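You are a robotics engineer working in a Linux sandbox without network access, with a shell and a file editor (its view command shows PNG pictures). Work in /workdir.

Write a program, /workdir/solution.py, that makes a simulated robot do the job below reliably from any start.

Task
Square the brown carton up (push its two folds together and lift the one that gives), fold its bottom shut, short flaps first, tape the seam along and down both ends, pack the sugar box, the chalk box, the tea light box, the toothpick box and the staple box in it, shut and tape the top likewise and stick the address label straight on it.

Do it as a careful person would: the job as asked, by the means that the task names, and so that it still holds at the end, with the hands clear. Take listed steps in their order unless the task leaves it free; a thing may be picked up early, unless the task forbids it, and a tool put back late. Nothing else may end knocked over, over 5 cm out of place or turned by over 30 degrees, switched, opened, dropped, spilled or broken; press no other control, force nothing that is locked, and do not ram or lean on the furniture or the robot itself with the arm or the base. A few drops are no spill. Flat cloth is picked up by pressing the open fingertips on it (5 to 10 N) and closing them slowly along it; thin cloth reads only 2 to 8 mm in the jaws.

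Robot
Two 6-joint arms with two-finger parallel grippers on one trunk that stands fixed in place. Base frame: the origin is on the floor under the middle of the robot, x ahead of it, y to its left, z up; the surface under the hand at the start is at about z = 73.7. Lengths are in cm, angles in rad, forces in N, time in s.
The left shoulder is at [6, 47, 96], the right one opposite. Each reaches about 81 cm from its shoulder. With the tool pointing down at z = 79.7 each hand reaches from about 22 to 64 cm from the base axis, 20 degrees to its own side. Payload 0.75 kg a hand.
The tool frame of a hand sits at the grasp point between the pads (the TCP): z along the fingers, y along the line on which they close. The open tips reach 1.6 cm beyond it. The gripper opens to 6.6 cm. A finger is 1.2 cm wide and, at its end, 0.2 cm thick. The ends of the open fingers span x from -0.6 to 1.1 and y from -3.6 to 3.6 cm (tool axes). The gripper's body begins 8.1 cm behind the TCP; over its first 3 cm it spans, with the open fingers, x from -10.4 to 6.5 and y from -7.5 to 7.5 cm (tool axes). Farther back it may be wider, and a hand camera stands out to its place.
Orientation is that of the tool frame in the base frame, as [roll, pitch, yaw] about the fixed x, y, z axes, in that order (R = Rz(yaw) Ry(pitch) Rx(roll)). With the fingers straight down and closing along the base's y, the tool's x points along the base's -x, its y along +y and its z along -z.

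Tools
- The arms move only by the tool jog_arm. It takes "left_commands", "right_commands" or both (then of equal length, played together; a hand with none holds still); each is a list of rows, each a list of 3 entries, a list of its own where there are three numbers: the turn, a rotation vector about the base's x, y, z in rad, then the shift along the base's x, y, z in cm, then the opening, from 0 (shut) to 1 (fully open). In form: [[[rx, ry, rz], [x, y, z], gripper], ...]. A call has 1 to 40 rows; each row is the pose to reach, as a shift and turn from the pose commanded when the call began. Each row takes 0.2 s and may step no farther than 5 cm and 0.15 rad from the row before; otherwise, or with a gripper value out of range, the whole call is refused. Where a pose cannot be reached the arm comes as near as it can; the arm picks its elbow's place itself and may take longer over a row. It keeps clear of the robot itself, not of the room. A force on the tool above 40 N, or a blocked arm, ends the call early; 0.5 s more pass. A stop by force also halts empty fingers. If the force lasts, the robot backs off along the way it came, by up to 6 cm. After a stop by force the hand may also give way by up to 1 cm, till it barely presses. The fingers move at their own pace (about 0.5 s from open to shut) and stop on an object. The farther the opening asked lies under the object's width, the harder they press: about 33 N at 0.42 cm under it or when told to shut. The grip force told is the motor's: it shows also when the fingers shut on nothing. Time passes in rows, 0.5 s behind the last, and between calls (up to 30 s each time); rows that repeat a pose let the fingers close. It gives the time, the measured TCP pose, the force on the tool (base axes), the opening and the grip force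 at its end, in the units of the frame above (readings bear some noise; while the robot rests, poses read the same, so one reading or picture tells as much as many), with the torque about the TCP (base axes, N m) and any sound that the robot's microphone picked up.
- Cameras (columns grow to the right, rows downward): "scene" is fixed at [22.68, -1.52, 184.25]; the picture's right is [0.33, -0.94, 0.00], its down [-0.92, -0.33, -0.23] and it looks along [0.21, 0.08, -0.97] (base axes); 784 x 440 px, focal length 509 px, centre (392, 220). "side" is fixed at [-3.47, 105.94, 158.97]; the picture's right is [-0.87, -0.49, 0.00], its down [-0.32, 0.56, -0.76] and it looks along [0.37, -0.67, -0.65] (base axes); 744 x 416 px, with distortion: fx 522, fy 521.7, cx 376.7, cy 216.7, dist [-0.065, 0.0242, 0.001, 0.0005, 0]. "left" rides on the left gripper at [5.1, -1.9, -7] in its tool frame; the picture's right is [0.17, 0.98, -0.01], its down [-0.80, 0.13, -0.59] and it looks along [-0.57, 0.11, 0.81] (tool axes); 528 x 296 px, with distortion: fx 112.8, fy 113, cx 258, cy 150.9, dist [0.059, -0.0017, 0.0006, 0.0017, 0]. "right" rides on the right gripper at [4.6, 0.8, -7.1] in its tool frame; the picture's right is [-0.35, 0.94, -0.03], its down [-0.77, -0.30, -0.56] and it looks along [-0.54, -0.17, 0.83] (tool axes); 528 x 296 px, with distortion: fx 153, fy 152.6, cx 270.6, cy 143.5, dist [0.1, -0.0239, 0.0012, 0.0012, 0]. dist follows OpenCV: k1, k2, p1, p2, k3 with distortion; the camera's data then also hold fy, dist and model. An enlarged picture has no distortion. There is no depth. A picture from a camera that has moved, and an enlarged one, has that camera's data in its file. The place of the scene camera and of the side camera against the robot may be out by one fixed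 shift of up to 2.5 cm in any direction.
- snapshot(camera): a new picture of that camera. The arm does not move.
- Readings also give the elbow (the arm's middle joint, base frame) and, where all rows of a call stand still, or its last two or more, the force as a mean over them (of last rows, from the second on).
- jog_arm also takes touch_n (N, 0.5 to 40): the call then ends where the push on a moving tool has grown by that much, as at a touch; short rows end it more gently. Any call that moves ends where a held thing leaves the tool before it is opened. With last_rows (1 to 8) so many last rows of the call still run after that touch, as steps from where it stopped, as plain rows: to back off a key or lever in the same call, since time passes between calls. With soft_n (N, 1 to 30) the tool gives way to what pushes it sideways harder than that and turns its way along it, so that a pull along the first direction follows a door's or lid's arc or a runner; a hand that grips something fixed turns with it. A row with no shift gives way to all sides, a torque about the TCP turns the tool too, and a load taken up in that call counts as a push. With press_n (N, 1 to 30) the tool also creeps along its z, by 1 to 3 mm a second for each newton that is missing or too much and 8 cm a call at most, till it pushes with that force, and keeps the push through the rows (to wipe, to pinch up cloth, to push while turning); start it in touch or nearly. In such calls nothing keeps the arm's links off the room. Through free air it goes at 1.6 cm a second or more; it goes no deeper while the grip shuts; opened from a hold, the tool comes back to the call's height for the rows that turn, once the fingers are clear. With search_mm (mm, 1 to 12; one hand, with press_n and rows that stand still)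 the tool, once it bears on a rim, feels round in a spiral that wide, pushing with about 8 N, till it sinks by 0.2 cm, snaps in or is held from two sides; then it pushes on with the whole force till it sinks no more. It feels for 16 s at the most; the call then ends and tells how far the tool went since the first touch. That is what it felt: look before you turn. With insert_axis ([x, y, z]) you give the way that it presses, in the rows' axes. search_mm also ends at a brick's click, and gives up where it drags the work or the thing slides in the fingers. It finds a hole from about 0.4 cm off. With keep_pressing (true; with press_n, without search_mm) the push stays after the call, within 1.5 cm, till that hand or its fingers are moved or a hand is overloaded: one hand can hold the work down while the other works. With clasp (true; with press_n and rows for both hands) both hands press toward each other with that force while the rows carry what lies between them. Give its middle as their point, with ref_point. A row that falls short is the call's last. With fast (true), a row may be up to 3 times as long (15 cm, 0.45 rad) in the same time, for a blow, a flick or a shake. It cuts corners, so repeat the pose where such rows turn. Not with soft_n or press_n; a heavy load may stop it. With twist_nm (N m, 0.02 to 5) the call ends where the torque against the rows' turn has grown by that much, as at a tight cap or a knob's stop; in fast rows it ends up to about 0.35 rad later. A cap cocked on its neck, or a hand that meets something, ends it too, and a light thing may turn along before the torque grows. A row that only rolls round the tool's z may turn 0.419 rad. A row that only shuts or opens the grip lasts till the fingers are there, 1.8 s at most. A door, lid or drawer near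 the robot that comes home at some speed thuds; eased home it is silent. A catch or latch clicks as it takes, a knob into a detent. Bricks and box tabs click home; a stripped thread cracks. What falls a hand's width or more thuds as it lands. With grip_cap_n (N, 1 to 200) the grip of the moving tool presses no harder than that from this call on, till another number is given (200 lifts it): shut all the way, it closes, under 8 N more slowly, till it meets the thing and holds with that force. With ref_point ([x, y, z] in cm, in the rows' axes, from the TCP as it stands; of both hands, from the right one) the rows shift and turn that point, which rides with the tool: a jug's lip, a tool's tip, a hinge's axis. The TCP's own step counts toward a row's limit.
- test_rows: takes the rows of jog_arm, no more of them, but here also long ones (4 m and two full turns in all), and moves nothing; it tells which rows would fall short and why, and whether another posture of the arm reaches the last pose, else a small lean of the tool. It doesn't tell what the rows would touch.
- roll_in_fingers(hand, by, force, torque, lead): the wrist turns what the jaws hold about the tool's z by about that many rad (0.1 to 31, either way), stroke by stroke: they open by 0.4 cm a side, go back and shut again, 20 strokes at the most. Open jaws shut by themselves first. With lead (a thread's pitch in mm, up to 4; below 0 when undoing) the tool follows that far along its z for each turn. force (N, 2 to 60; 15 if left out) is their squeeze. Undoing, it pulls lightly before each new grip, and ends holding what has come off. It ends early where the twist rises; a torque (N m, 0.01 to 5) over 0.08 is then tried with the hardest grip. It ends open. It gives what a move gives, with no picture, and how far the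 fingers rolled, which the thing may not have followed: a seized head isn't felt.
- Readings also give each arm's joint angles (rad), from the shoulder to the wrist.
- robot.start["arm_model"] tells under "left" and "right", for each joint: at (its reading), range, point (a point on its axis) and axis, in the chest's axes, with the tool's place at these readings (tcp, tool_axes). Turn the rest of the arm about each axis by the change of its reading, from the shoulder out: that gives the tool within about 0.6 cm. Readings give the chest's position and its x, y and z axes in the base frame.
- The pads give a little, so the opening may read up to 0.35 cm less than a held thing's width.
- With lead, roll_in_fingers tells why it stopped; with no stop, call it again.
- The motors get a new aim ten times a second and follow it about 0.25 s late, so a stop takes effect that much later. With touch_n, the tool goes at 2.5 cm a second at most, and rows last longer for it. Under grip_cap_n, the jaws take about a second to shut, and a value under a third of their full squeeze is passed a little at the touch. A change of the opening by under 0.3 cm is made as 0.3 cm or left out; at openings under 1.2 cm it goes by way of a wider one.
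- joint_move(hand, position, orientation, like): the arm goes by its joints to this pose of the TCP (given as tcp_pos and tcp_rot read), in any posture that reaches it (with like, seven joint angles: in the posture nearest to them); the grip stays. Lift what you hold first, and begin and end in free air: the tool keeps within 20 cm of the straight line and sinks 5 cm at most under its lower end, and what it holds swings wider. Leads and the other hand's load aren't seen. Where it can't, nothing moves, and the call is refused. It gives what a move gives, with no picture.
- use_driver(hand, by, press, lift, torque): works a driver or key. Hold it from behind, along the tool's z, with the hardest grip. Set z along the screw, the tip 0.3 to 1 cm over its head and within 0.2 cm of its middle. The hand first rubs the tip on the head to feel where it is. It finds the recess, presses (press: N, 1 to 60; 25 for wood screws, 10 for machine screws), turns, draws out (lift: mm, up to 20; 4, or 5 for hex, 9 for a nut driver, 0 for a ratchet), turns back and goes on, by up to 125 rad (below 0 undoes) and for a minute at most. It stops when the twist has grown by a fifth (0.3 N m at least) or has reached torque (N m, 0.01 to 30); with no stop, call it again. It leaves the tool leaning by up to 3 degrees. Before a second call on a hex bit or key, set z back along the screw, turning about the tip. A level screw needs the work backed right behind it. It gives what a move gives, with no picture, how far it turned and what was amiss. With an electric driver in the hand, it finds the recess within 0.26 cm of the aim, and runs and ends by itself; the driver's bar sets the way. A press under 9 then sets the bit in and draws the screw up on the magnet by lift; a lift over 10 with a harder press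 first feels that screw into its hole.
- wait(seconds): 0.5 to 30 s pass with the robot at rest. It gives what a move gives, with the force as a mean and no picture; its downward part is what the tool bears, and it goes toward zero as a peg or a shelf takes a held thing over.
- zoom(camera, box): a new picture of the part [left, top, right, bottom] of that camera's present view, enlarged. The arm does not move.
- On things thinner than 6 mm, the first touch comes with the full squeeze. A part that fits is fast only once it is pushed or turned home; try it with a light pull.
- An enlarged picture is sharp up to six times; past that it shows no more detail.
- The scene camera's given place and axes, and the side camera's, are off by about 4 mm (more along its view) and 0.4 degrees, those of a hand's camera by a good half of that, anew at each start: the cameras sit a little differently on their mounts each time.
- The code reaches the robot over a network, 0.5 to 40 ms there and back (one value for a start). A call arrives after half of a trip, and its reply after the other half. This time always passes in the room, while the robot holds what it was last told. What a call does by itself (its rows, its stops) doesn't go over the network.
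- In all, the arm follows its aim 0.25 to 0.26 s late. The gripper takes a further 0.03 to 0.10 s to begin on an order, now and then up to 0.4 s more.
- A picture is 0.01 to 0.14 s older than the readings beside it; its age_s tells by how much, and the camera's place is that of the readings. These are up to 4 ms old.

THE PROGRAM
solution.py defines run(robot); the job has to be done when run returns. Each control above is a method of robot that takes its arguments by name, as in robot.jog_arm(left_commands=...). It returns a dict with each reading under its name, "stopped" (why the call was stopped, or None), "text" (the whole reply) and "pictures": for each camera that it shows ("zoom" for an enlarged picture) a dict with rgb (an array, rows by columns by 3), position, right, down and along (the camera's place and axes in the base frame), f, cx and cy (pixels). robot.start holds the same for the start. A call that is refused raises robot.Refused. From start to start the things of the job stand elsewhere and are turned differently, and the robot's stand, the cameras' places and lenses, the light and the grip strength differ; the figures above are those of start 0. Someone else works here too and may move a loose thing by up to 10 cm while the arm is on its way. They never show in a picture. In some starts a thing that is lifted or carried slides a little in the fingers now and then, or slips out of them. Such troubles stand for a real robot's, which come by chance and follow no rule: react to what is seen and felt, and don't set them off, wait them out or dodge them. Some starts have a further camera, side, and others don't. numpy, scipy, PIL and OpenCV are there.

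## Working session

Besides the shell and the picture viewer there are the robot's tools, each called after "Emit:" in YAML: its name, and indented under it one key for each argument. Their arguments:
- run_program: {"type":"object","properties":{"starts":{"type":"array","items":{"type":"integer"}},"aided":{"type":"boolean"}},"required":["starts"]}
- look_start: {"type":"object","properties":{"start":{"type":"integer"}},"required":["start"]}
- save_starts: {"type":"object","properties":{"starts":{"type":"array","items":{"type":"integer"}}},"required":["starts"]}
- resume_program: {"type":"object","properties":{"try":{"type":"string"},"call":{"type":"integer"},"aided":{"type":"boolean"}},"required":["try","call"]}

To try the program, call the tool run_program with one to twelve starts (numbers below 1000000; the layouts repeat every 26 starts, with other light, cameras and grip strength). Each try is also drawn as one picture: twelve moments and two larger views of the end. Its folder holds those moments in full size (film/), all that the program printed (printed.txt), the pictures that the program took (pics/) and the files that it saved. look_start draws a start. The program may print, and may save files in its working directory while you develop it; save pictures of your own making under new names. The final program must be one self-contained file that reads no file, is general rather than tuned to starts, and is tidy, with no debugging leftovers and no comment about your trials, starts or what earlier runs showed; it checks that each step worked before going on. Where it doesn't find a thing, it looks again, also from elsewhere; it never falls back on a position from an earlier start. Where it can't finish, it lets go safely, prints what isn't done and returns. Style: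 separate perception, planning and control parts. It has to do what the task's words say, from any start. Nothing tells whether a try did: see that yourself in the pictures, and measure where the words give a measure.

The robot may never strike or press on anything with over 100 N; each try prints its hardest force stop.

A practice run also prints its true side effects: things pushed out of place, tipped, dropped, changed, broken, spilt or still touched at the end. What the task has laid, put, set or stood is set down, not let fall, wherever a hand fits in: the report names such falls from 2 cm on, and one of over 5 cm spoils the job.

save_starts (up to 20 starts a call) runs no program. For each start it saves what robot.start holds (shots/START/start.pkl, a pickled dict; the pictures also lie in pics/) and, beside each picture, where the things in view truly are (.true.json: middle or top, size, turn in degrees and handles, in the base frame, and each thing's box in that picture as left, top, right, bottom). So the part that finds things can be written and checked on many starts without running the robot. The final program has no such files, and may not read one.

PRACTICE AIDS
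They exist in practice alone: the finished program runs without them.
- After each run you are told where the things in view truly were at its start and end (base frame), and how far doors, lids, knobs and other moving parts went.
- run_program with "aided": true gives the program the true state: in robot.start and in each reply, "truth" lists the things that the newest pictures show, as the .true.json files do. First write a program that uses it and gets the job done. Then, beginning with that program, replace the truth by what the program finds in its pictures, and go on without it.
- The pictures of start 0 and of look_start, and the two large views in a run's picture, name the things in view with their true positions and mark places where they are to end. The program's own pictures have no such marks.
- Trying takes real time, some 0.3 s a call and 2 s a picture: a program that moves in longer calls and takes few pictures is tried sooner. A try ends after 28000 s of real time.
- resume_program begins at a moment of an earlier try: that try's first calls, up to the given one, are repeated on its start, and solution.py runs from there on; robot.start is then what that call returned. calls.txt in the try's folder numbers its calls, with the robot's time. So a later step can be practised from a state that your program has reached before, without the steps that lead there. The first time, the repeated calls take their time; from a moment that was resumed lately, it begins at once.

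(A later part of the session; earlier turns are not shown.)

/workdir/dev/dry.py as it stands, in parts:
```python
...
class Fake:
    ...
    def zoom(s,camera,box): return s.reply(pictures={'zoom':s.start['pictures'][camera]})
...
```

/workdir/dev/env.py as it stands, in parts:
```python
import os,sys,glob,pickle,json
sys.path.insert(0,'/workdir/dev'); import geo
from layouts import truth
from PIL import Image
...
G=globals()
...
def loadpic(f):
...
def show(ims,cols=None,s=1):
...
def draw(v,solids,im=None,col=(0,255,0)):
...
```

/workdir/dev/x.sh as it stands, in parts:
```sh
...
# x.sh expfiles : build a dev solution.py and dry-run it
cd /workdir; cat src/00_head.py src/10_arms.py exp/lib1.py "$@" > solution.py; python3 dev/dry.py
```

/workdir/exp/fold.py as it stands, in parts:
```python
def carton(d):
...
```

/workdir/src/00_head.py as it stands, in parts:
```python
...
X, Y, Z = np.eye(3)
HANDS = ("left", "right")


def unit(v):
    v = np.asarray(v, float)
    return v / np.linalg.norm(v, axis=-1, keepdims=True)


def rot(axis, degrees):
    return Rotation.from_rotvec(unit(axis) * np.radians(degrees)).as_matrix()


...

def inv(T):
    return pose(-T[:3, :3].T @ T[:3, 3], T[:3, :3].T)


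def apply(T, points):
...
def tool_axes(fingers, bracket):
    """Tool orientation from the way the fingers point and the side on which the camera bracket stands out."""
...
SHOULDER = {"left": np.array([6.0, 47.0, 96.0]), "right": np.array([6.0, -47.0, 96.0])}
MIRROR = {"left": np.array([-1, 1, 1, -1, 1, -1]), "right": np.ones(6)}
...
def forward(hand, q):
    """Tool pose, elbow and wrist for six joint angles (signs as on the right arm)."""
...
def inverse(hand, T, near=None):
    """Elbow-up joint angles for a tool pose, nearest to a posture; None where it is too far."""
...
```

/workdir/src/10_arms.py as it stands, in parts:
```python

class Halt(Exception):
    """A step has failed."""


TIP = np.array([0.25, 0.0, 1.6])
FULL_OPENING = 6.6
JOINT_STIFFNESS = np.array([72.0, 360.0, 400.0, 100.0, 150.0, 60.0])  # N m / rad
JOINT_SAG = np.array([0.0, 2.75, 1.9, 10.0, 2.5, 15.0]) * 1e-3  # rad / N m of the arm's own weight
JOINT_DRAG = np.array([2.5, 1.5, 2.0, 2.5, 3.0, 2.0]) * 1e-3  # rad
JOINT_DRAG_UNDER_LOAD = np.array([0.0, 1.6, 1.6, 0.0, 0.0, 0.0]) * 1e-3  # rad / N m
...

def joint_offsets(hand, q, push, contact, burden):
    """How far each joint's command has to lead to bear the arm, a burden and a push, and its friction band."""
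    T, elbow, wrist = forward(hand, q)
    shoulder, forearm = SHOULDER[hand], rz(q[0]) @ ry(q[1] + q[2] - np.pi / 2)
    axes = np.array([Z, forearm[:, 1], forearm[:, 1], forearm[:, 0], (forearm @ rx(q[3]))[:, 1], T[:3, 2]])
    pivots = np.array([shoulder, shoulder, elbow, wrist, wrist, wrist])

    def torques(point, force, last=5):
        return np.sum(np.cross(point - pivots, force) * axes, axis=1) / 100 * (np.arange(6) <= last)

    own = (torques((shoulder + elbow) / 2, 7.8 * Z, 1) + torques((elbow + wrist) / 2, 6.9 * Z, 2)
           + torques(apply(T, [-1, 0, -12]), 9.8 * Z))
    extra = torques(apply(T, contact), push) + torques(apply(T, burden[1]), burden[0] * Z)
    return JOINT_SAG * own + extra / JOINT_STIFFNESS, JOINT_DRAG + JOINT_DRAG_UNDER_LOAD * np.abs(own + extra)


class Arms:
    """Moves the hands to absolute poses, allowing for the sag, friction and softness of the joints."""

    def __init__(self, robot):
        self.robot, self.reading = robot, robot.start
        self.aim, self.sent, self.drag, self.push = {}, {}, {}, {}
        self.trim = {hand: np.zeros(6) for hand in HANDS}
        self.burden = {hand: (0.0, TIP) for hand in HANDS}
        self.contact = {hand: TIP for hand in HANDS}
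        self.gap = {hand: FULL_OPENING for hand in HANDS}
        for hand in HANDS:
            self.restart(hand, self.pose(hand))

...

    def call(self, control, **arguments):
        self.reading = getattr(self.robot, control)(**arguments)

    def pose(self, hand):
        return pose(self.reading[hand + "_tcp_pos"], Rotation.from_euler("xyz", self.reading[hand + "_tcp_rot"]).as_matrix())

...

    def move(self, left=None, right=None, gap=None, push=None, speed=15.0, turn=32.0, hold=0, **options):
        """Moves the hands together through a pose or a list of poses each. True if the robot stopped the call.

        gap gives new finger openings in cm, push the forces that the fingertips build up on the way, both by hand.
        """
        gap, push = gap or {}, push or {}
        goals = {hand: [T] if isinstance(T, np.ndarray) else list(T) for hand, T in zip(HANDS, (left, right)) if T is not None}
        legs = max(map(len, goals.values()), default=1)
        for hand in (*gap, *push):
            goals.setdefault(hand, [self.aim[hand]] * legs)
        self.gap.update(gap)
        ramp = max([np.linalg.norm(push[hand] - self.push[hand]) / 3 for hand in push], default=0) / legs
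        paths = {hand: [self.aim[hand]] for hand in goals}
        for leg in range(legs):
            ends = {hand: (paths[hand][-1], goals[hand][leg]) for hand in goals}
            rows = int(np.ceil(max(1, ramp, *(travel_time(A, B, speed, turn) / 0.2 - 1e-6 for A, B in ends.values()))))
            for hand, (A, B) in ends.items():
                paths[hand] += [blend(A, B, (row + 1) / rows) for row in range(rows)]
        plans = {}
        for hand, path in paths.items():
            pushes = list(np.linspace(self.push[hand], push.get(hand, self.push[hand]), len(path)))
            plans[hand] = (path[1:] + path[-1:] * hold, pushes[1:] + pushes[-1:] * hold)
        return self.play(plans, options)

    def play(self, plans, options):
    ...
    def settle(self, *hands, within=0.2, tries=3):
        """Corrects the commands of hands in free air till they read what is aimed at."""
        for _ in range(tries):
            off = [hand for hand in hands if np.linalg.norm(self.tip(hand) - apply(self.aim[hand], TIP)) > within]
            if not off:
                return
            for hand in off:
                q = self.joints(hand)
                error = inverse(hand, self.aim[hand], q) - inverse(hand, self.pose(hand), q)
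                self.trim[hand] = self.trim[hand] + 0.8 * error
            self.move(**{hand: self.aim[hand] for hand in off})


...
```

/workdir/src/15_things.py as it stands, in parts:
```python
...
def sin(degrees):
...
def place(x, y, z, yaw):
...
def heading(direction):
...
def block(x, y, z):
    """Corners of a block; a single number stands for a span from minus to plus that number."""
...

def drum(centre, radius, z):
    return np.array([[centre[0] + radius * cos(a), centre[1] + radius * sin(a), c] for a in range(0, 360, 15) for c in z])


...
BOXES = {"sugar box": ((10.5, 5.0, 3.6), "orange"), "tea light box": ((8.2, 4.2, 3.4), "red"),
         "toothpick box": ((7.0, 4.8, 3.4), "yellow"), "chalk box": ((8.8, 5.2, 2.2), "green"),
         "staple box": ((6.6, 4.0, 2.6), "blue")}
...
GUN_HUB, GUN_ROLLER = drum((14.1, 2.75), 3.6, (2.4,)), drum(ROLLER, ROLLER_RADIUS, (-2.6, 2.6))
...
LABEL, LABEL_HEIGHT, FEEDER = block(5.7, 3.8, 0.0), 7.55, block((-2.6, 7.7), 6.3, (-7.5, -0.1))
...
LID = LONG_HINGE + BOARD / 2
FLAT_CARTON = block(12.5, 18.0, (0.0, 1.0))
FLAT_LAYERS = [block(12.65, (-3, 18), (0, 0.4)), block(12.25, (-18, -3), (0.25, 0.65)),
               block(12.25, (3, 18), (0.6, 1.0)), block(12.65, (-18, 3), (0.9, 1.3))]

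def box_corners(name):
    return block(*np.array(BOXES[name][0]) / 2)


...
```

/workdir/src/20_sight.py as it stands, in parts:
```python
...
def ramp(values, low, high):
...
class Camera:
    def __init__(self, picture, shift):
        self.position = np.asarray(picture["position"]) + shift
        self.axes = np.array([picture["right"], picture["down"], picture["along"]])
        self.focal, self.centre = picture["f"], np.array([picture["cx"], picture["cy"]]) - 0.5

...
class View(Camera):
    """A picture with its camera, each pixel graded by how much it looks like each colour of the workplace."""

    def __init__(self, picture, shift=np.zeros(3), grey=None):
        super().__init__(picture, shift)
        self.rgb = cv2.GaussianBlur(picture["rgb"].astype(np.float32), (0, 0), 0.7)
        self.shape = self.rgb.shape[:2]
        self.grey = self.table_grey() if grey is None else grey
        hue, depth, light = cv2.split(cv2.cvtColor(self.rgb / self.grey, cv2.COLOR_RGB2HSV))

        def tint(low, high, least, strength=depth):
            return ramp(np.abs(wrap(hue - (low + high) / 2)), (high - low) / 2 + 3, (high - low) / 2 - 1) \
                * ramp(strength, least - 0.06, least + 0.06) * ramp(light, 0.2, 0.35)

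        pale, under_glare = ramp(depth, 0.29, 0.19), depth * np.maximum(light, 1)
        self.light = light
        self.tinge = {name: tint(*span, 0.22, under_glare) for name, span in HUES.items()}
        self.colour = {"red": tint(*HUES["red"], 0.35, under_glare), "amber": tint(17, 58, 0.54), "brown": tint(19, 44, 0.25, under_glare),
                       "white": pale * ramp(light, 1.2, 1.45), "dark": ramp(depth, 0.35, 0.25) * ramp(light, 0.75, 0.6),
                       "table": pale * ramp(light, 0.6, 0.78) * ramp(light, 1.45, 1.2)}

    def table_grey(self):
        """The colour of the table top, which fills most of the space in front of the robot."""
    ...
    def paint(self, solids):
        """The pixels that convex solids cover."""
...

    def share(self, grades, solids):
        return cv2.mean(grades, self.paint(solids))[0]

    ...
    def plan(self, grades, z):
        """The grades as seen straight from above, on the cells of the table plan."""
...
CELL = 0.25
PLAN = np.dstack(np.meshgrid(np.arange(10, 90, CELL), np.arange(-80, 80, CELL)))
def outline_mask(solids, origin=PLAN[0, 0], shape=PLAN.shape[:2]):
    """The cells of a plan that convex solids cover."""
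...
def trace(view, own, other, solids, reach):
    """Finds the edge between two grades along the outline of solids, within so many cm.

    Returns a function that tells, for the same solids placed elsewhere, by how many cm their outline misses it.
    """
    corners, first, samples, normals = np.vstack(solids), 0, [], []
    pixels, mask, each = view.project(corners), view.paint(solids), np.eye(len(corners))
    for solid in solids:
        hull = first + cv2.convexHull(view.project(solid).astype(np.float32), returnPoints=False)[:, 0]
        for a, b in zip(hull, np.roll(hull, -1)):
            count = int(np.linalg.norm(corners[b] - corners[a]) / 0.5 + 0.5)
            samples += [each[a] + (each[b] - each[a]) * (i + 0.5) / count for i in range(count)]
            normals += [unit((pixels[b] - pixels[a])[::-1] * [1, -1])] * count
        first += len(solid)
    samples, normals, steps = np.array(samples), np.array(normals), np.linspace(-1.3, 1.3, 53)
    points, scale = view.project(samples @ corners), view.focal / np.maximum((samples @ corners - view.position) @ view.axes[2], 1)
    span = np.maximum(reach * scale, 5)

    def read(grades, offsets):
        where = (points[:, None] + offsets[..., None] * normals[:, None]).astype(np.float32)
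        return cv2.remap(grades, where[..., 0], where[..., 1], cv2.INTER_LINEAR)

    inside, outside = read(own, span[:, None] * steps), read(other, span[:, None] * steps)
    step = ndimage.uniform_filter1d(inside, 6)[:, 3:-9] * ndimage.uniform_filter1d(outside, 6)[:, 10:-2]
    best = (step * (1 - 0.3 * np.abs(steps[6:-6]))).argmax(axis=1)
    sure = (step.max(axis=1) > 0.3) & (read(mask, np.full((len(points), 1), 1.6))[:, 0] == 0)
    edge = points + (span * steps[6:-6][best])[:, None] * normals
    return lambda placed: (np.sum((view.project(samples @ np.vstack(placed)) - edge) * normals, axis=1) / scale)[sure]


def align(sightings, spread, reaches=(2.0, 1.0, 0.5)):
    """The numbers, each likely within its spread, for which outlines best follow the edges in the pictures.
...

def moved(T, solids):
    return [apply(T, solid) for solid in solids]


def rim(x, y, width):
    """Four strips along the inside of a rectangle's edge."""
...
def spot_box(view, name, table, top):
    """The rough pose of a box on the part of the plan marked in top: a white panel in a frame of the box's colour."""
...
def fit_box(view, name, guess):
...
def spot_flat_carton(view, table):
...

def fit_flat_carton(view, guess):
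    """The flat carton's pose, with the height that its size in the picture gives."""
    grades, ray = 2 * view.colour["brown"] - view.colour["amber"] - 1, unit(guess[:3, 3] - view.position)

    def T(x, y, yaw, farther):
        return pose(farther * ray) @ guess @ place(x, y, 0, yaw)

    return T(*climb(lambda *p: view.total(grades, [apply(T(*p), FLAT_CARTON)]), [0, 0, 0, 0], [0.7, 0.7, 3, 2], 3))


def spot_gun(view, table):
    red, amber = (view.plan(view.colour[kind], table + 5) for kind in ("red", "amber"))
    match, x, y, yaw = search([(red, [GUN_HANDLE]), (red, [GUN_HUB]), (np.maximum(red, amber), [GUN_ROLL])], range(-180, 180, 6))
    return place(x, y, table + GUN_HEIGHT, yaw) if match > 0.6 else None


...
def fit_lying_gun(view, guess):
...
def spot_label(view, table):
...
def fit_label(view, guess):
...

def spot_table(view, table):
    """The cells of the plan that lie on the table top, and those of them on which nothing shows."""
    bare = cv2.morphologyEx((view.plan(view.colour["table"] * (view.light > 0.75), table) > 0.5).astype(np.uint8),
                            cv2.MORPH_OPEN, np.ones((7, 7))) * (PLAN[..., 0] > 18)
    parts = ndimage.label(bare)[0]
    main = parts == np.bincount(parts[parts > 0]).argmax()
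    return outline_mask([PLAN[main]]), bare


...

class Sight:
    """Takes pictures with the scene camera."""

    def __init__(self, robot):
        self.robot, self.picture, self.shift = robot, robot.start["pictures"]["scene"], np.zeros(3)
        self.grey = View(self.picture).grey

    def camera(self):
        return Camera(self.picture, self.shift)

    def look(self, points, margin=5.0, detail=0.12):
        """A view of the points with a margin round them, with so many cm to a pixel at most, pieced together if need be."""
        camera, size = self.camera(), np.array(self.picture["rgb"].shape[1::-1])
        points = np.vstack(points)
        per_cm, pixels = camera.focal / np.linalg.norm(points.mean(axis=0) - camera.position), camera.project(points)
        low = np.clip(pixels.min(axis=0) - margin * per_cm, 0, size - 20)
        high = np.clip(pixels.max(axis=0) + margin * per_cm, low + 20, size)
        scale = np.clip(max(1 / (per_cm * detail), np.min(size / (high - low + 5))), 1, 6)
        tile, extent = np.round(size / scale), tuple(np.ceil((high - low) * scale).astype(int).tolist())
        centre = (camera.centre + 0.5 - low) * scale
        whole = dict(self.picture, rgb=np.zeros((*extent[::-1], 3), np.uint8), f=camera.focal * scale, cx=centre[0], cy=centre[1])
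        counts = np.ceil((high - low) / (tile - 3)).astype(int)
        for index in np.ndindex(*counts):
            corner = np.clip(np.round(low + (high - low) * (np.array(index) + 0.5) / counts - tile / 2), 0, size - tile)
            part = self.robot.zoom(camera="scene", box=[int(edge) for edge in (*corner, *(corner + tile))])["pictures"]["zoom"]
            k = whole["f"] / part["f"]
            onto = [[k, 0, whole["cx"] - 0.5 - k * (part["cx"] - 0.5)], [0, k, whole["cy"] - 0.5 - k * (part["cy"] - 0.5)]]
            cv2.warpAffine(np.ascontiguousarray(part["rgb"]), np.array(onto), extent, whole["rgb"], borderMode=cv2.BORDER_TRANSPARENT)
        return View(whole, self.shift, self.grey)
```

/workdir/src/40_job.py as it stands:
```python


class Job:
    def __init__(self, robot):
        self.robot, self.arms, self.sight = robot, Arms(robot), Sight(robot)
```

```bash
cd /workdir && cat > /tmp/c.py <<'E'
exec(open('/workdir/dev/env.py').read())
np.set_printoptions(precision=1)
def tau(h,q): return joint_offsets(h,q,0*Z,TIP,(0.,TIP))[0]/np.maximum(JOINT_SAG,1e-9)
def small(p): return pose(p[:3],Rotation.from_rotvec(np.radians(p[3:])).as_matrix())
def load(k):
    fs=sorted(glob.glob('/workdir/runs/075_start%d/p0*.pkl'%k))
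    pic,sh,grey,tr,fr,rd=pickle.load(open(fs[0],'rb')); v0=v=View(pic,sh,grey); F0=F=fit_flat_carton(v,spot_flat_carton(v,74)); Gn=fit_lying_gun(v,spot_gun(v,F[2,3]))
    i=tr['brown carton inside']; yaw=heading(F[:3,0]); F=place(*apply(place(*i['top'],yaw-90),[7.5,4.45,-7.75]),yaw); Gn=F@inv(F0)@Gn; L={}
    for f in fs[1::2]:
        pic,sh,grey,tr,fr,rd=pickle.load(open(f,'rb')); v=View(pic); h='left' if rd['left_tcp_pos'][0]>15 else 'right'
        T=pose(rd[h+'_tcp_pos'],Rotation.from_euler('xyz',rd[h+'_tcp_rot']).as_matrix()); q=np.delete(rd[h+'_joint angles'],2)*MIRROR[h]
        free=1-v.paint(moved(Gn,[drum((14.1,2.75),7.5,(-3,3.5))])).astype('f4')
        L.setdefault(h,[]).append((v,v.colour['brown']*free,(1-v.colour['brown'])*ramp(v.light,0.5,0.7),T,q))
    return v0,F0,F,L
E
cat > /tmp/u.py <<'E'
exec(open('/tmp/c.py').read())
for k in (18,3):
    v0,F0,F,L=load(k)
    for h in HANDS:
        def model(T,q):
            A,t=forward(h,q)[0],tau(h,q)
            def M(*x):
                x=np.array(x); B=small(x[18:24])@forward(h,q+np.radians(x[:6]-x[12:18]*t+x[24:30]*np.sin(q)))[0]@small(x[6:12])
                return moved(T@inv(B@inv(A)@T)@F,FLAT_LAYERS)
            return M
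        S=[(v,a,b,model(T,q)) for v,a,b,T,q in L[h]]; e=[1e-4]*6; cam=[.3]*3+[.3]*3
        for name,sp in (('off',[4]*6+e+e+e+e),('cam',[4]*6+cam+e+e+e),('flex',[4]*6+cam+[1,.3,.3,1,1,1]+e+e),('base',[4]*6+cam+e+[1]*6+e),('sin',[4]*6+cam+e+e+[2]*6)):
            x,n=align(S,sp,(3,2,1,0.5,0.5)); m=np.concatenate([trace(v,a,b,M(*x),1)(M(*x)) for v,a,b,M in S])
            print(k,h[0],name,x[np.array(sp)>1e-3],int(n),'%.2f %.2f'%(np.median(np.abs(m)),np.median(m)))
E
python3 /tmp/u.py | sed -E 's/ +/ /g'
```

```text
18 l off [-0.2 -0.2 0.3 1.6 -0.3 -0.6] 1350 0.10 0.00
18 l cam [-0.2 -0.2 0.4 1.6 -0.4 -0.6 0.1 -0. -0. -0.1 0.1 -0. ] 1346 0.05 0.00
18 l flex [-0.2 0.3 0.5 1.8 -0.3 -0.6 0.1 0. -0.2 -0.1 0.1 -0. -0. -0. -0.1 -1. -0.2 -0.1] 1383 0.05 0.00
18 l base [ 0.3 0.7 0.2 1.6 -0.3 0.2 0.1 0. -0.3 -0.2 0. 0. -0.3 -1. 0.7 -0.2 0.2 0.2] 1382 0.05 0.00
18 l sin [-0.5 0.3 0. 1.4 -0.3 -0.5 0.1 0. -0.3 -0. 0.1 -0. -0.7 -0.1 -0. -0. 0. -0.1] 1384 0.06 0.00
18 r off [ 1. 0.7 -0.8 -4.1 1.3 2.4] 1252 0.12 0.00
18 r cam [ 0.9 0.4 -0.5 -3.9 1.3 2.1 -0.2 -0. 0.1 0.2 0.6 0. ] 1322 0.10 0.00
18 r flex [ 0.9 1. -0.2 -3.9 1.3 1.9 -0.3 -0.1 0.3 0.1 0.6 0. -0. -0.1 -0.1 0. -0. -0.4] 1399 0.08 0.00
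18 r base [ 1. -0.5 0.4 -3.9 1.3 2.4 -0.2 -0. -0. 0.1 0.5 0. 0.2 0.3 -0.4 0.1 0.2 0.3] 1396 0.07 0.00
18 r sin [ 1. 1. -0.3 -3.9 1.3 2.1 -0.2 -0.1 0.2 -0. 0.5 0. -0.1 -1. -0.6 -0.1 0.1 -0.3] 1425 0.07 0.00
3 l off [-0.8 0.9 -0.7 3.4 1.2 3.5] 1136 0.15 -0.05
3 l cam [-1. 0.2 -0.4 3.8 1. 2.9 0.1 -0.2 0.3 0. 0.1 0. ] 1322 0.10 0.00
3 l flex [-0.8 -0. -0.6 3.6 1. 3.1 0.1 -0.1 0.6 0. 0.1 0. 0. -0. 0.1 0.9 0.3 0.3] 1344 0.10 0.00
3 l base [-0.7 -0.3 -0.1 3.7 1.1 2.6 0.2 -0.2 0.2 0. 0.1 0. 0.8 1.2 -1. 0.7 -0.7 -0.5] 1375 0.10 0.00
3 l sin [-0.5 -0.6 0.5 3.9 1.1 3. 0. -0.1 0.7 0.1 0.2 0. 0.7 -0.1 -0.3 -0. -0.1 0.1] 1386 0.10 0.00
3 r off [-1.1 -0.8 0.5 2.8 0.8 -2.2] 1291 0.11 0.00
3 r cam [-0.9 0.4 -0.6 2.8 1. -1.6 0. 0.3 -0.8 0.4 0.2 -0. ] 1376 0.10 0.00
3 r flex [-0.8 1.5 -1.8 2.6 0.9 -1.7 0.1 0.3 -1.3 0.3 -0.1 -0. 0. -0. 0.2 -1.4 -0.7 0.6] 1426 0.10 0.00
3 r base [-0.3 1.1 -0.4 2.8 0.8 -1.2 0.2 0.2 -0.7 0. -0.2 -0. 0.5 0.1 1.2 0.5 0.4 0.4] 1596 0.09 0.00
3 r sin [ 0.2 2. -1.7 3. 0.9 -1.7 0.2 0.3 -1.4 0.3 -0.1 -0. -1.7 -0.5 -0.1 0. 0.4 -0.1] 1449 0.10 0.00
```

```bash
cd /workdir && cat dev/geo.py | head -24; cat > /tmp/u.py <<'E'
exec(open('/tmp/c.py').read())
import time
for k in (18,3):
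    v0,F0,F,L=load(k)
    for h in HANDS:
        s=1 if h=='left' else -1
        def true(x,q): return small(x[15:21])@forward(h,q+np.radians(x[:6]-np.insert(x[12:15],[0,2,3],0)*tau(h,q)))[0]
        def model(T,q):
            A=forward(h,q)[0]
            return lambda *x:moved(A@inv(true(np.array(x),q)@small(x[6:12]))@F,[b*[1+x[21]/12.65,1+x[22]/18,1] for b in FLAT_LAYERS])
        S=[(v,a,b,model(T,q)) for v,a,b,T,q in L[h]]
        Q=[inverse(h,pose([x,s*y,z],rot(X,-s*t)@tool_axes(-Z,X))) for x,y,z,t in ((40,18,76,20),(36,0,92,0),(45,-8,85,40),(55,40,76,0),(33,50,76,0))]
        for name,fl,dim in (('rigid',1e-4,1e-4),('flex',0.15,1e-4),('dims',0.15,.5)):
            sp=[1.5,1.5,1.5,4,2,4]+[.2]*3+[.3]*3+[fl]*3+[2]*3+[.5]*3+[dim]*2; o=[]
            for part in ((S[::2],S[1::2]) if dim<.1 else (S,)):
                t=time.time(); x,n=align(part,sp,(3,1.5,0.7,0.5)); o.append([true(x,q)[:3,3]-forward(h,q)[0][:3,3] for q in Q])
            o=10*np.array(o)
            print(k,h[0],name,*(('diff',np.linalg.norm(o[0]-o[1],axis=1).round(),o.mean(0)[[0,3]].round().ravel()) if dim<.1 else (x[21:]*10,x[12:21],n,round(time.time()-t))))
E
python3 /tmp/u.py | sed -E 's/ +/ /g'
```

```text
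import numpy as np
from scipy.spatial import cKDTree
def box(x,y,z,s=0.9):
    ax=[np.linspace(a,b,max(2,int(abs(b-a)/s)+2)) for a,b in (x,y,z)]
    P=np.stack(np.meshgrid(*ax,indexing='ij'),-1); m=np.ones(P.shape[:3],bool); m[1:-1,1:-1,1:-1]=0
    return P[m]
def hand_parts(h,gap):
    f=[]
    for z in np.linspace(1.6,-7.6,12):
        w=np.interp(z,[-7.6,-5.2,1.6],[2,2.75,0.85]); t=np.interp(z,[-5.2,1.6],[2.5,0.25]); c=np.interp(z,[-5.2,1.6],[0,.25])
        for s in (1,-1): f.append(box((c-w,c+w),(s*gap/2,s*(gap/2+t)),(z,z)))
    cy=-1.5 if h=='left' else 1.4
    return dict(finger=np.vstack(f),rail=np.vstack([box((-1.8,1.8),(-7.5,7.5),(-10,-7.6)),box((-3.2,3.2),(-4,4),(-10,-7.6))]),
      motor=box((-3.5,1.5),(-2.5,2.5),(-14,-10)),bracket=box((-10.6,-3.5),(-2.4,2.4),(-14,-10)),
      cam=np.vstack([box((3.9,6.1),(cy-1.1,cy+1.1),(-8.8,-6.7)),np.linspace([5,cy,-8],[1.5,0,-12],8)]),wrist=box((-3,3),(-3,3),(-22.5,-14)))
def cyl(c,r,w):
    return np.array([[c[0]+q*np.cos(a),c[1]+q*np.sin(a),z] for a in np.linspace(0,6.28,int(8*r)+6) for q,z in [(r,z) for z in np.linspace(-w,w,6)]+[(r/2,w),(r/2,-w)]])
GUN=dict(handle=box((-6,6),(-1.1,1.1),(-1.6,1.6)),roll=cyl((14.1,2.75),5.25,2.7),roller=cyl((23.55,-3.35),1.15,2.7),plate=np.vstack([np.linspace([5,-1.5,-2.8],[23.5,-4.3,-2.8],20),np.linspace([14,2,-2.8],[23,-1,-2.8],10)]))
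def arm(G,h,T,q,gap,H=None):
    o={k:G['apply'](T,P) for k,P in hand_parts(h,gap).items()}
    _,e,w=G['forward'](h,q); d=G['unit'](w-e); a=G['unit'](np.cross(d,[0,0,1.001])); b=np.cross(d,a)
    o['forearm']=np.array([e+d*s+3*(a*np.cos(t)+b*np.sin(t)) for s in np.linspace(0,30,25) for t in np.linspace(0,6.28,12)])
    if H is not None: o.update({k:G['apply'](T@H,P) for k,P in GUN.items()})
    return o
18 l rigid diff [2. 3. 3. 5. 6.] [-1. 1. -1. -3. 2. -2.]
18 l flex diff [2. 3. 4. 6. 8.] [-2. 2. -1. -3. 2. -1.]
18 l dims [ 0.8 -1.7] [-0. -0. 0. 0.3 -0.6 0.1 0.1 -0.4 0. ] 1409.5 2
18 r rigid diff [2. 3. 2. 4. 5.] [-4. 0. -5. 2. 0. -3.]
18 r flex diff [3. 3. 3. 3. 4.] [-4. -0. -5. 1. -2. -3.]
18 r dims [ 1.2 -3.2] [ 0. -0. 0.1 0.6 0.2 0.1 -0.2 0.1 0.1] 1535.0 2
3 l rigid diff [2. 3. 3. 3. 3.] [-6. -1. -3. -2. 2. 5.]
3 l flex diff [4. 3. 3. 5. 8.] [-6. -1. -2. -2. 2. 5.]
3 l dims [2.5 0.6] [-0.1 0.1 0.1 0. 0.8 -0. 0.5 -0. -0.1] 1455.5 2
3 r rigid diff [1. 1. 1. 2. 2.] [ 9. -3. 5. 10. 2. 0.]
3 r flex diff [2. 2. 2. 4. 5.] [ 9. -2. 6. 10. 3. 1.]
3 r dims [-0.1 -3.3] [ 0.1 -0.1 0.1 1.4 0.1 0.4 0.4 -0.2 0.1] 1609.5 2
```

```bash
cd /workdir
python3 - <<'E'
import re
s=open('src/00_head.py').read()
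s=s.replace('''HANDS = ("left", "right")
''','''HANDS = ("left", "right")
SIDE = {"left": 1, "right": -1}


class Halt(Exception):
    """A step has failed."""


def both(each):
    return {hand: each(hand) for hand in HANDS}
''')
s=s.replace('''def inv(T):''','''def nudged(x, y, z, *degrees):
    return pose([x, y, z], Rotation.from_rotvec(np.radians(degrees)).as_matrix())


def inv(T):''')
open('src/00_head.py','w').write(s)

s=open('src/10_arms.py').read()
s=s.replace('''class Halt(Exception):
    """A step has failed."""


''','')
s=s.replace('''def joint_offsets(hand, q, push, contact, burden):
    """How far each joint's command has to lead to bear the arm, a burden and a push, and its friction band."""''','''def joint_torques(hand, q, push=0 * Z, contact=TIP, burden=(0.0, TIP)):
    """The torques with which the joints bear the arm itself, and a burden and a push."""''')
s=s.replace('''    extra = torques(apply(T, contact), push) + torques(apply(T, burden[1]), burden[0] * Z)
    return JOINT_SAG * own + extra / JOINT_STIFFNESS, JOINT_DRAG + JOINT_DRAG_UNDER_LOAD * np.abs(own + extra)
''','''    return own, torques(apply(T, contact), push) + torques(apply(T, burden[1]), burden[0] * Z)
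''')
a=s.index('class Arms'); head,s=s[:a],s[a:]
open('src/05_arm.py','w').write(head.rstrip('\n')+'\n')
s=s.replace('''allowing for the sag, friction and softness of the joints''','''allowing for the errors, sag, friction and softness of the joints''')
a=s.index('        self.trim = {hand'); b=s.index('    def call(')
s=s[:a]+'''        self.base, self.zero, self.mount = both(lambda _: pose()), both(lambda _: np.zeros(6)), both(lambda _: pose())
        self.trim, self.gap = both(lambda _: np.zeros(6)), both(lambda _: FULL_OPENING)
        self.burden, self.contact = both(lambda _: (0.0, TIP)), both(lambda _: TIP)
        for hand in HANDS:
            self.restart(hand)

    def restart(self, hand):
        self.aim[hand], self.sent[hand] = self.pose(hand), self.as_read(hand)
        self.drag[hand], self.trim[hand], self.push[hand] = np.zeros(6), np.zeros(6), np.zeros(3)

'''+s[b:]
a=s.index('    def pose(self'); b=s.index('    def move(self')
s=s[:a]+'''    def as_read(self, hand):
        return pose(self.reading[hand + "_tcp_pos"], Rotation.from_euler("xyz", self.reading[hand + "_tcp_rot"]).as_matrix())

    def joints(self, hand):
        return np.delete(self.reading[hand + "_joint angles"], 2) * MIRROR[hand] + self.zero[hand]

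    def pose(self, hand):
        return self.base[hand] @ forward(hand, self.joints(hand))[0]

    def solve(self, hand, T, near):
        q = inverse(hand, inv(self.base[hand]) @ T, near)
        if q is None:
            raise Halt(f"the {hand} hand cannot reach {T[:3, 3].round()}")
        return q

    def tip(self, hand):
        return apply(self.pose(hand), TIP)

    def opening(self, hand):
        return self.reading[hand + "_opening"]

    def upward_force(self, hand):
        return self.reading[hand + "_force"][2]

    def camera_correction(self, hand):
        return self.pose(hand) @ self.mount[hand] @ inv(self.as_read(hand))

    def solids(self):
        return [apply(self.base[hand], solid) for hand in HANDS for solid in arm_solids(hand, self.joints(hand), self.opening(hand))]

    def commands(self, hand, path, pushes):
        """The poses to command so that the hand follows a path and pushes with the given forces."""
        poses, before = [], self.solve(hand, self.aim[hand], self.joints(hand))
        for T, push in zip(path, pushes):
            q = self.solve(hand, T, before)
            own, extra = joint_torques(hand, q, push, self.contact[hand], self.burden[hand])
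            band = JOINT_DRAG + JOINT_DRAG_UNDER_LOAD * np.abs(own + extra)
            self.drag[hand] = np.clip(self.drag[hand] + 2 * (q - before), -band, band)
            sent = q - self.zero[hand] + JOINT_SAG * own + extra / JOINT_STIFFNESS + self.drag[hand] + self.trim[hand]
            sent[4] = np.copysign(max(abs(sent[4]), 0.025), sent[4])  # a wrist that is quite straight has no definite roll
            poses.append(forward(hand, sent)[0])
            before = q
        return poses

    def follow(self, **routes):
        """Moves each of the arms through a list of postures."""
        rows = max(map(len, routes.values()))
        for hand in routes:
            self.trim[hand] = np.zeros(6)
        if self.play({hand: ([self.base[hand] @ forward(hand, route[min(row, len(route) - 1)])[0] for row in range(rows)],
                             [0 * Z] * rows) for hand, route in routes.items()}, {}):
            raise Halt("an arm was stopped on its way")

'''+s[b:]
s=s.replace("self.restart(hand, self.pose(hand))","self.restart(hand)")
s=s.replace('''                error = inverse(hand, self.aim[hand], q) - inverse(hand, self.pose(hand), q)
                self.trim[hand] = self.trim[hand] + 0.8 * error''','''                self.trim[hand] = self.trim[hand] + 0.8 * (self.solve(hand, self.aim[hand], q) - q)''')
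open('src/40_arms.py','w').write('\n\n'+s)

s=open('src/15_things.py').read()
a=s.index('FLAT_CARTON ='); b=s.index('\n\ndef box_corners')
s=s[:a]+'''FLAT_CARTON = block(12.7, 17.8, (0.0, 1.3))
FLAT_LAYERS = [block(12.7, (-3, 17.8), (0, 0.4)), block(12.3, (-17.8, -3), (0.25, 0.65)),
               block(12.3, (3, 17.8), (0.6, 1.0)), block(12.7, (-17.8, 3), (0.9, 1.3))]

# The gripper's rail, body, bracket, camera and wrist in the tool frame, and the platform that the arms stand on.
HAND_BODY = [block(1.8, 7.5, (-10, -7.6)), block(3.2, 4, (-10, -7.6)), block((-10.6, 1.5), 2.5, (-14, -10)),
             block((3.9, 6.8), 2.7, (-9, -6.7)), block(3, 3, (-23, -14))]
PLATFORM = block((-20, 17.5), 62, (60, 83.6))


def hand_solids(gap):
    finger = block(1, (0, 1), (-7.6, 1.6)) * np.tile([[3.3, 3.0, 1], [0.85, 0.25, 1]], (4, 1)) + [0.25, gap / 2, 0]
    return [finger, finger * [1, -1, 1], *HAND_BODY]


def arm_solids(hand, q, gap):
    T, elbow, wrist = forward(hand, q)
    links = [np.vstack([block(3.5, 3.5, 3.5) + end for end in (elbow, other)]) for other in (SHOULDER[hand], wrist)]
    return moved(T, hand_solids(gap)) + links
'''+s[b:]
s=s.replace('''def drum(''','''def moved(T, solids):
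    return [apply(T, solid) for solid in solids]


def drum(''')
s=re.sub(r'GUN_PLATE = .*\n','GUN_BLOCKS = [block((-6, 9), 1.5, 2.9), block((8.9, 19.3), (-2.5, 8), 2.9), block((19.3, 24.7), (-4.5, 1), 2.9)]\n',s)
open('src/15_things.py','w').write(s)

s=open('src/20_sight.py').read()
s=s.replace('''def moved(T, solids):
    return [apply(T, solid) for solid in solids]


''','')
s=s.replace('''    def __init__(self, picture, shift):
        self.position = np.asarray(picture["position"]) + shift
        self.axes = np.array([picture["right"], picture["down"], picture["along"]])''','''    def __init__(self, picture, correction):
        self.position = apply(correction, picture["position"])
        self.axes = np.array([picture["right"], picture["down"], picture["along"]]) @ correction[:3, :3].T''')
s=s.replace('''shift=np.zeros(3), grey=None):
        super().__init__(picture, shift)''','''correction=pose(), grey=None):
        super().__init__(picture, correction)''')
s=s.replace('''        self.grey = self.table_grey() if''','''        self.open = picture["rgb"].any(axis=2).astype(np.float32)
        self.grey = self.table_grey() if''')
s=s.replace('''    def share(self''','''    def hide(self, solids, margin=0.7):
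        """Marks what lies behind these solids as unseen."""
        self.open = self.open * (1 - self.paint([(solid[:, None] + block(*[margin] * 3)).reshape(-1, 3) for solid in solids]))
        return self

    def share(self''')
s=s.replace("inside, outside = read(own, span[:, None] * steps), read(other, span[:, None] * steps)","inside, outside = (read(grades, span[:, None] * steps) * read(view.open, span[:, None] * steps) for grades in (own, other))")
a=s.index('def fit_flat_carton'); b=s.index('def spot_gun')
s=s[:a]+'''def card_sighting(view, model):
    return view, view.colour["brown"], (1 - view.colour["brown"]) * ramp(view.light, 0.45, 0.65), model


def fit_flat_carton(view, guess, depth=0.001):
    """The flat carton's pose. Its size in the picture may tell its distance to be off by about depth."""
    ray = unit(guess[:3, 3] - view.position)

    def T(x, y, yaw, farther):
        return pose(farther * ray) @ guess @ place(x, y, 0, yaw)

    found, agreed = align([card_sighting(view, lambda *p: moved(T(*p), FLAT_LAYERS))], [3, 3, 8, depth])
    return T(*found) if agreed > 50 else None


def fit_arm(hand, looks, flat):
    """The errors of an arm's joint zeros, base and camera mount, from its postures and views of the flat carton."""
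    def errors(*p):
        return np.radians(p[:6]), pose(SHOULDER[hand]) @ nudged(*p[6:12]) @ pose(-SHOULDER[hand]), nudged(*p[12:])

    def model(q):
        def solids(*p):
            zero, base, mount = errors(*p)
            return moved(forward(hand, q)[0] @ inv(base @ forward(hand, q + zero)[0] @ mount) @ flat, FLAT_LAYERS)
        return solids

    spread = [1.5, 1.5, 1.5, 4, 2, 4] + [2] * 3 + [0.5] * 3 + [0.2] * 3 + [0.3] * 3
    found, agreed = align([card_sighting(view, model(q)) for q, view in looks], spread, (5, 3, 1.5, 0.7, 0.5))
    return errors(*found) if agreed > 45 * len(looks) else None


'''+s[b:]
a=s.index('def spot_table'); b=s.index('class Sight')
s=s[:a]+'''def largest_patch(mask):
    parts = ndimage.label(cv2.morphologyEx(mask.astype(np.uint8), cv2.MORPH_OPEN, np.ones((7, 7))))[0]
    return PLAN[parts == np.bincount(parts[parts > 0], minlength=2)[1:].argmax() + 1]


def spot_table(view, table):
    """The cells of the plan that lie on the table top."""
    return outline_mask([largest_patch((view.plan(view.colour["table"] * (view.light > 0.75), table) > 0.5) & (PLAN[..., 0] > 18))])


def spot_sign(view, table, top):
    """A block over the instruction sign, if one stands at the back of the table."""
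    white = cv2.morphologyEx(view.plan(view.colour["white"], table), cv2.MORPH_CLOSE, np.ones((11, 11)))
    cells = largest_patch((white * top > 0.5) & (PLAN[..., 0] > 55)).astype(np.float32)
    if len(cells) * CELL ** 2 < 130:
        return []
    (x, y), (length, width), yaw = cv2.minAreaRect(cells)
    return [apply(place(x, y, table, yaw), block(length / 2, width / 2, (0, 36)))]


'''+s[b:]
s=s.replace('''    """Takes pictures with the scene camera."""

    def __init__(self, robot):
        self.robot, self.picture, self.shift = robot, robot.start["pictures"]["scene"], np.zeros(3)
        self.grey = View(self.picture).grey

    def camera(self):
        return Camera(self.picture, self.shift)
''','''    """Takes the pictures."""

    def __init__(self, robot, arms):
        self.robot, self.arms, self.picture, self.correction = robot, arms, robot.start["pictures"]["scene"], pose()
        self.grey = View(self.picture).grey
        self.frames = both(lambda hand: [0, 0, *robot.start["pictures"][hand]["rgb"].shape[1::-1]])

    def from_hand(self, hand):
        return View(self.robot.zoom(camera=hand, box=self.frames[hand])["pictures"]["zoom"], self.arms.camera_correction(hand))
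''').replace("camera, size = self.camera(),","camera, size = Camera(self.picture, self.correction),").replace("return View(whole, self.shift, self.grey)","return View(whole, self.correction, self.grey).hide(self.arms.solids())").replace('"""A view of the points with a margin round them, with','"""A scene view of the points and a margin, with')
open('src/20_sight.py','w').write(s)
E
rm src/10_arms.py src/40_job.py
cat > /tmp/t.py <<'E'
exec(open('/workdir/dev/env.py').read())
np.set_printoptions(precision=1); ims=[]
for r in ('074_start8','074_start21','075_start18','075_start3'):
    pic,sh,grey,tr,fr,rd=pickle.load(open(sorted(glob.glob('/workdir/runs/%s/p0*.pkl'%r))[0],'rb'))
    v=View(pic,pose(),grey); F=fit_flat_carton(v,spot_flat_carton(v,74),3); z=F[2,3]; top=spot_table(v,z); P=[];Q=[]
    for n in BOXES: P.append(fit_box(v,n,spot_box(v,n,z,top))[:3,3]); Q.append(tr[n]['centre'])
    Lb=fit_label(v,spot_label(v,z)); P.append(Lb[:3,3]); Q.append(tr['address label']['centre']); P,Q=np.array(P),np.array(Q); cz=lambda a:a[...,0]+1j*a[...,1]
    a,b=np.polyfit(cz(P),cz(Q),1); G=fit_lying_gun(v,spot_gun(v,z))
    sol=lambda x,y,r:moved(G,[drum((14.1+x,2.75+y),3.6+r,(2.4,))]); p,n=align([(v,v.colour['red'],1-v.colour['red'],sol)],[1,1,1])
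    sol2=lambda x,y,r:moved(G,[drum((14.1+x,2.75+y),5.25+r,(-2.4,2.4))]); p2,n=align([(v,v.colour['brown'],1-v.colour['brown'],sol2)],[1,1,1])
    sol3=lambda x,y,a,l,w:moved(G@place(x,y,0,a),[block(6+l,1.1+w,1.6)]); p3,n=align([(v,v.colour['red'],1-v.colour['red'],sol3)],[1,1,3,1,1])
    print(r,'scale %.4f rot %.2f'%(abs(a),np.degrees(np.angle(a))),'hub',p*10,'roll',p2*10,'handle',p3*10, np.round(10*(cz(np.array(tr['red tape gun']['handles'][0]))-a*cz(G[:3,3])-b)/cz(G[:3,0])) if 'red tape gun' in tr else '')
    im=draw(v,moved(Lb,[FEEDER])+moved(G,GUN_BLOCKS+[GUN_ROLLER])+spot_sign(v,z,top)); ims.append(cv2.resize(im,(640,400),interpolation=cv2.INTER_AREA))
show(ims,2)
E
python3 /tmp/t.py
```

```text
074_start8 scale 0.9972 rot -0.37 hub [-3.1 -0.6  1.6] roll [-2.6 -0.9  2.7] handle [14.1 -1.6  7.9  4.2 -1.3] 
074_start21 scale 0.9980 rot -0.18 hub [-1.2  1.2  0.8] roll [-0.6  0.7  2.9] handle [14.1  0.5  5.1  2.6 -0.5] (11+0j)
075_start18 scale 0.9959 rot -0.15 hub [-2.7 -0.3  1.4] roll [-2.2 -0.6  2.9] handle [14.2 -1.5  9.8  4.7 -1.5] (8-3j)
075_start3 scale 0.9984 rot 0.22 hub [-2.7 -0.4  1.5] roll [-2.2 -0.7  2.6] handle [14.7 -1.1  8.2  4.3 -1.1] 
```

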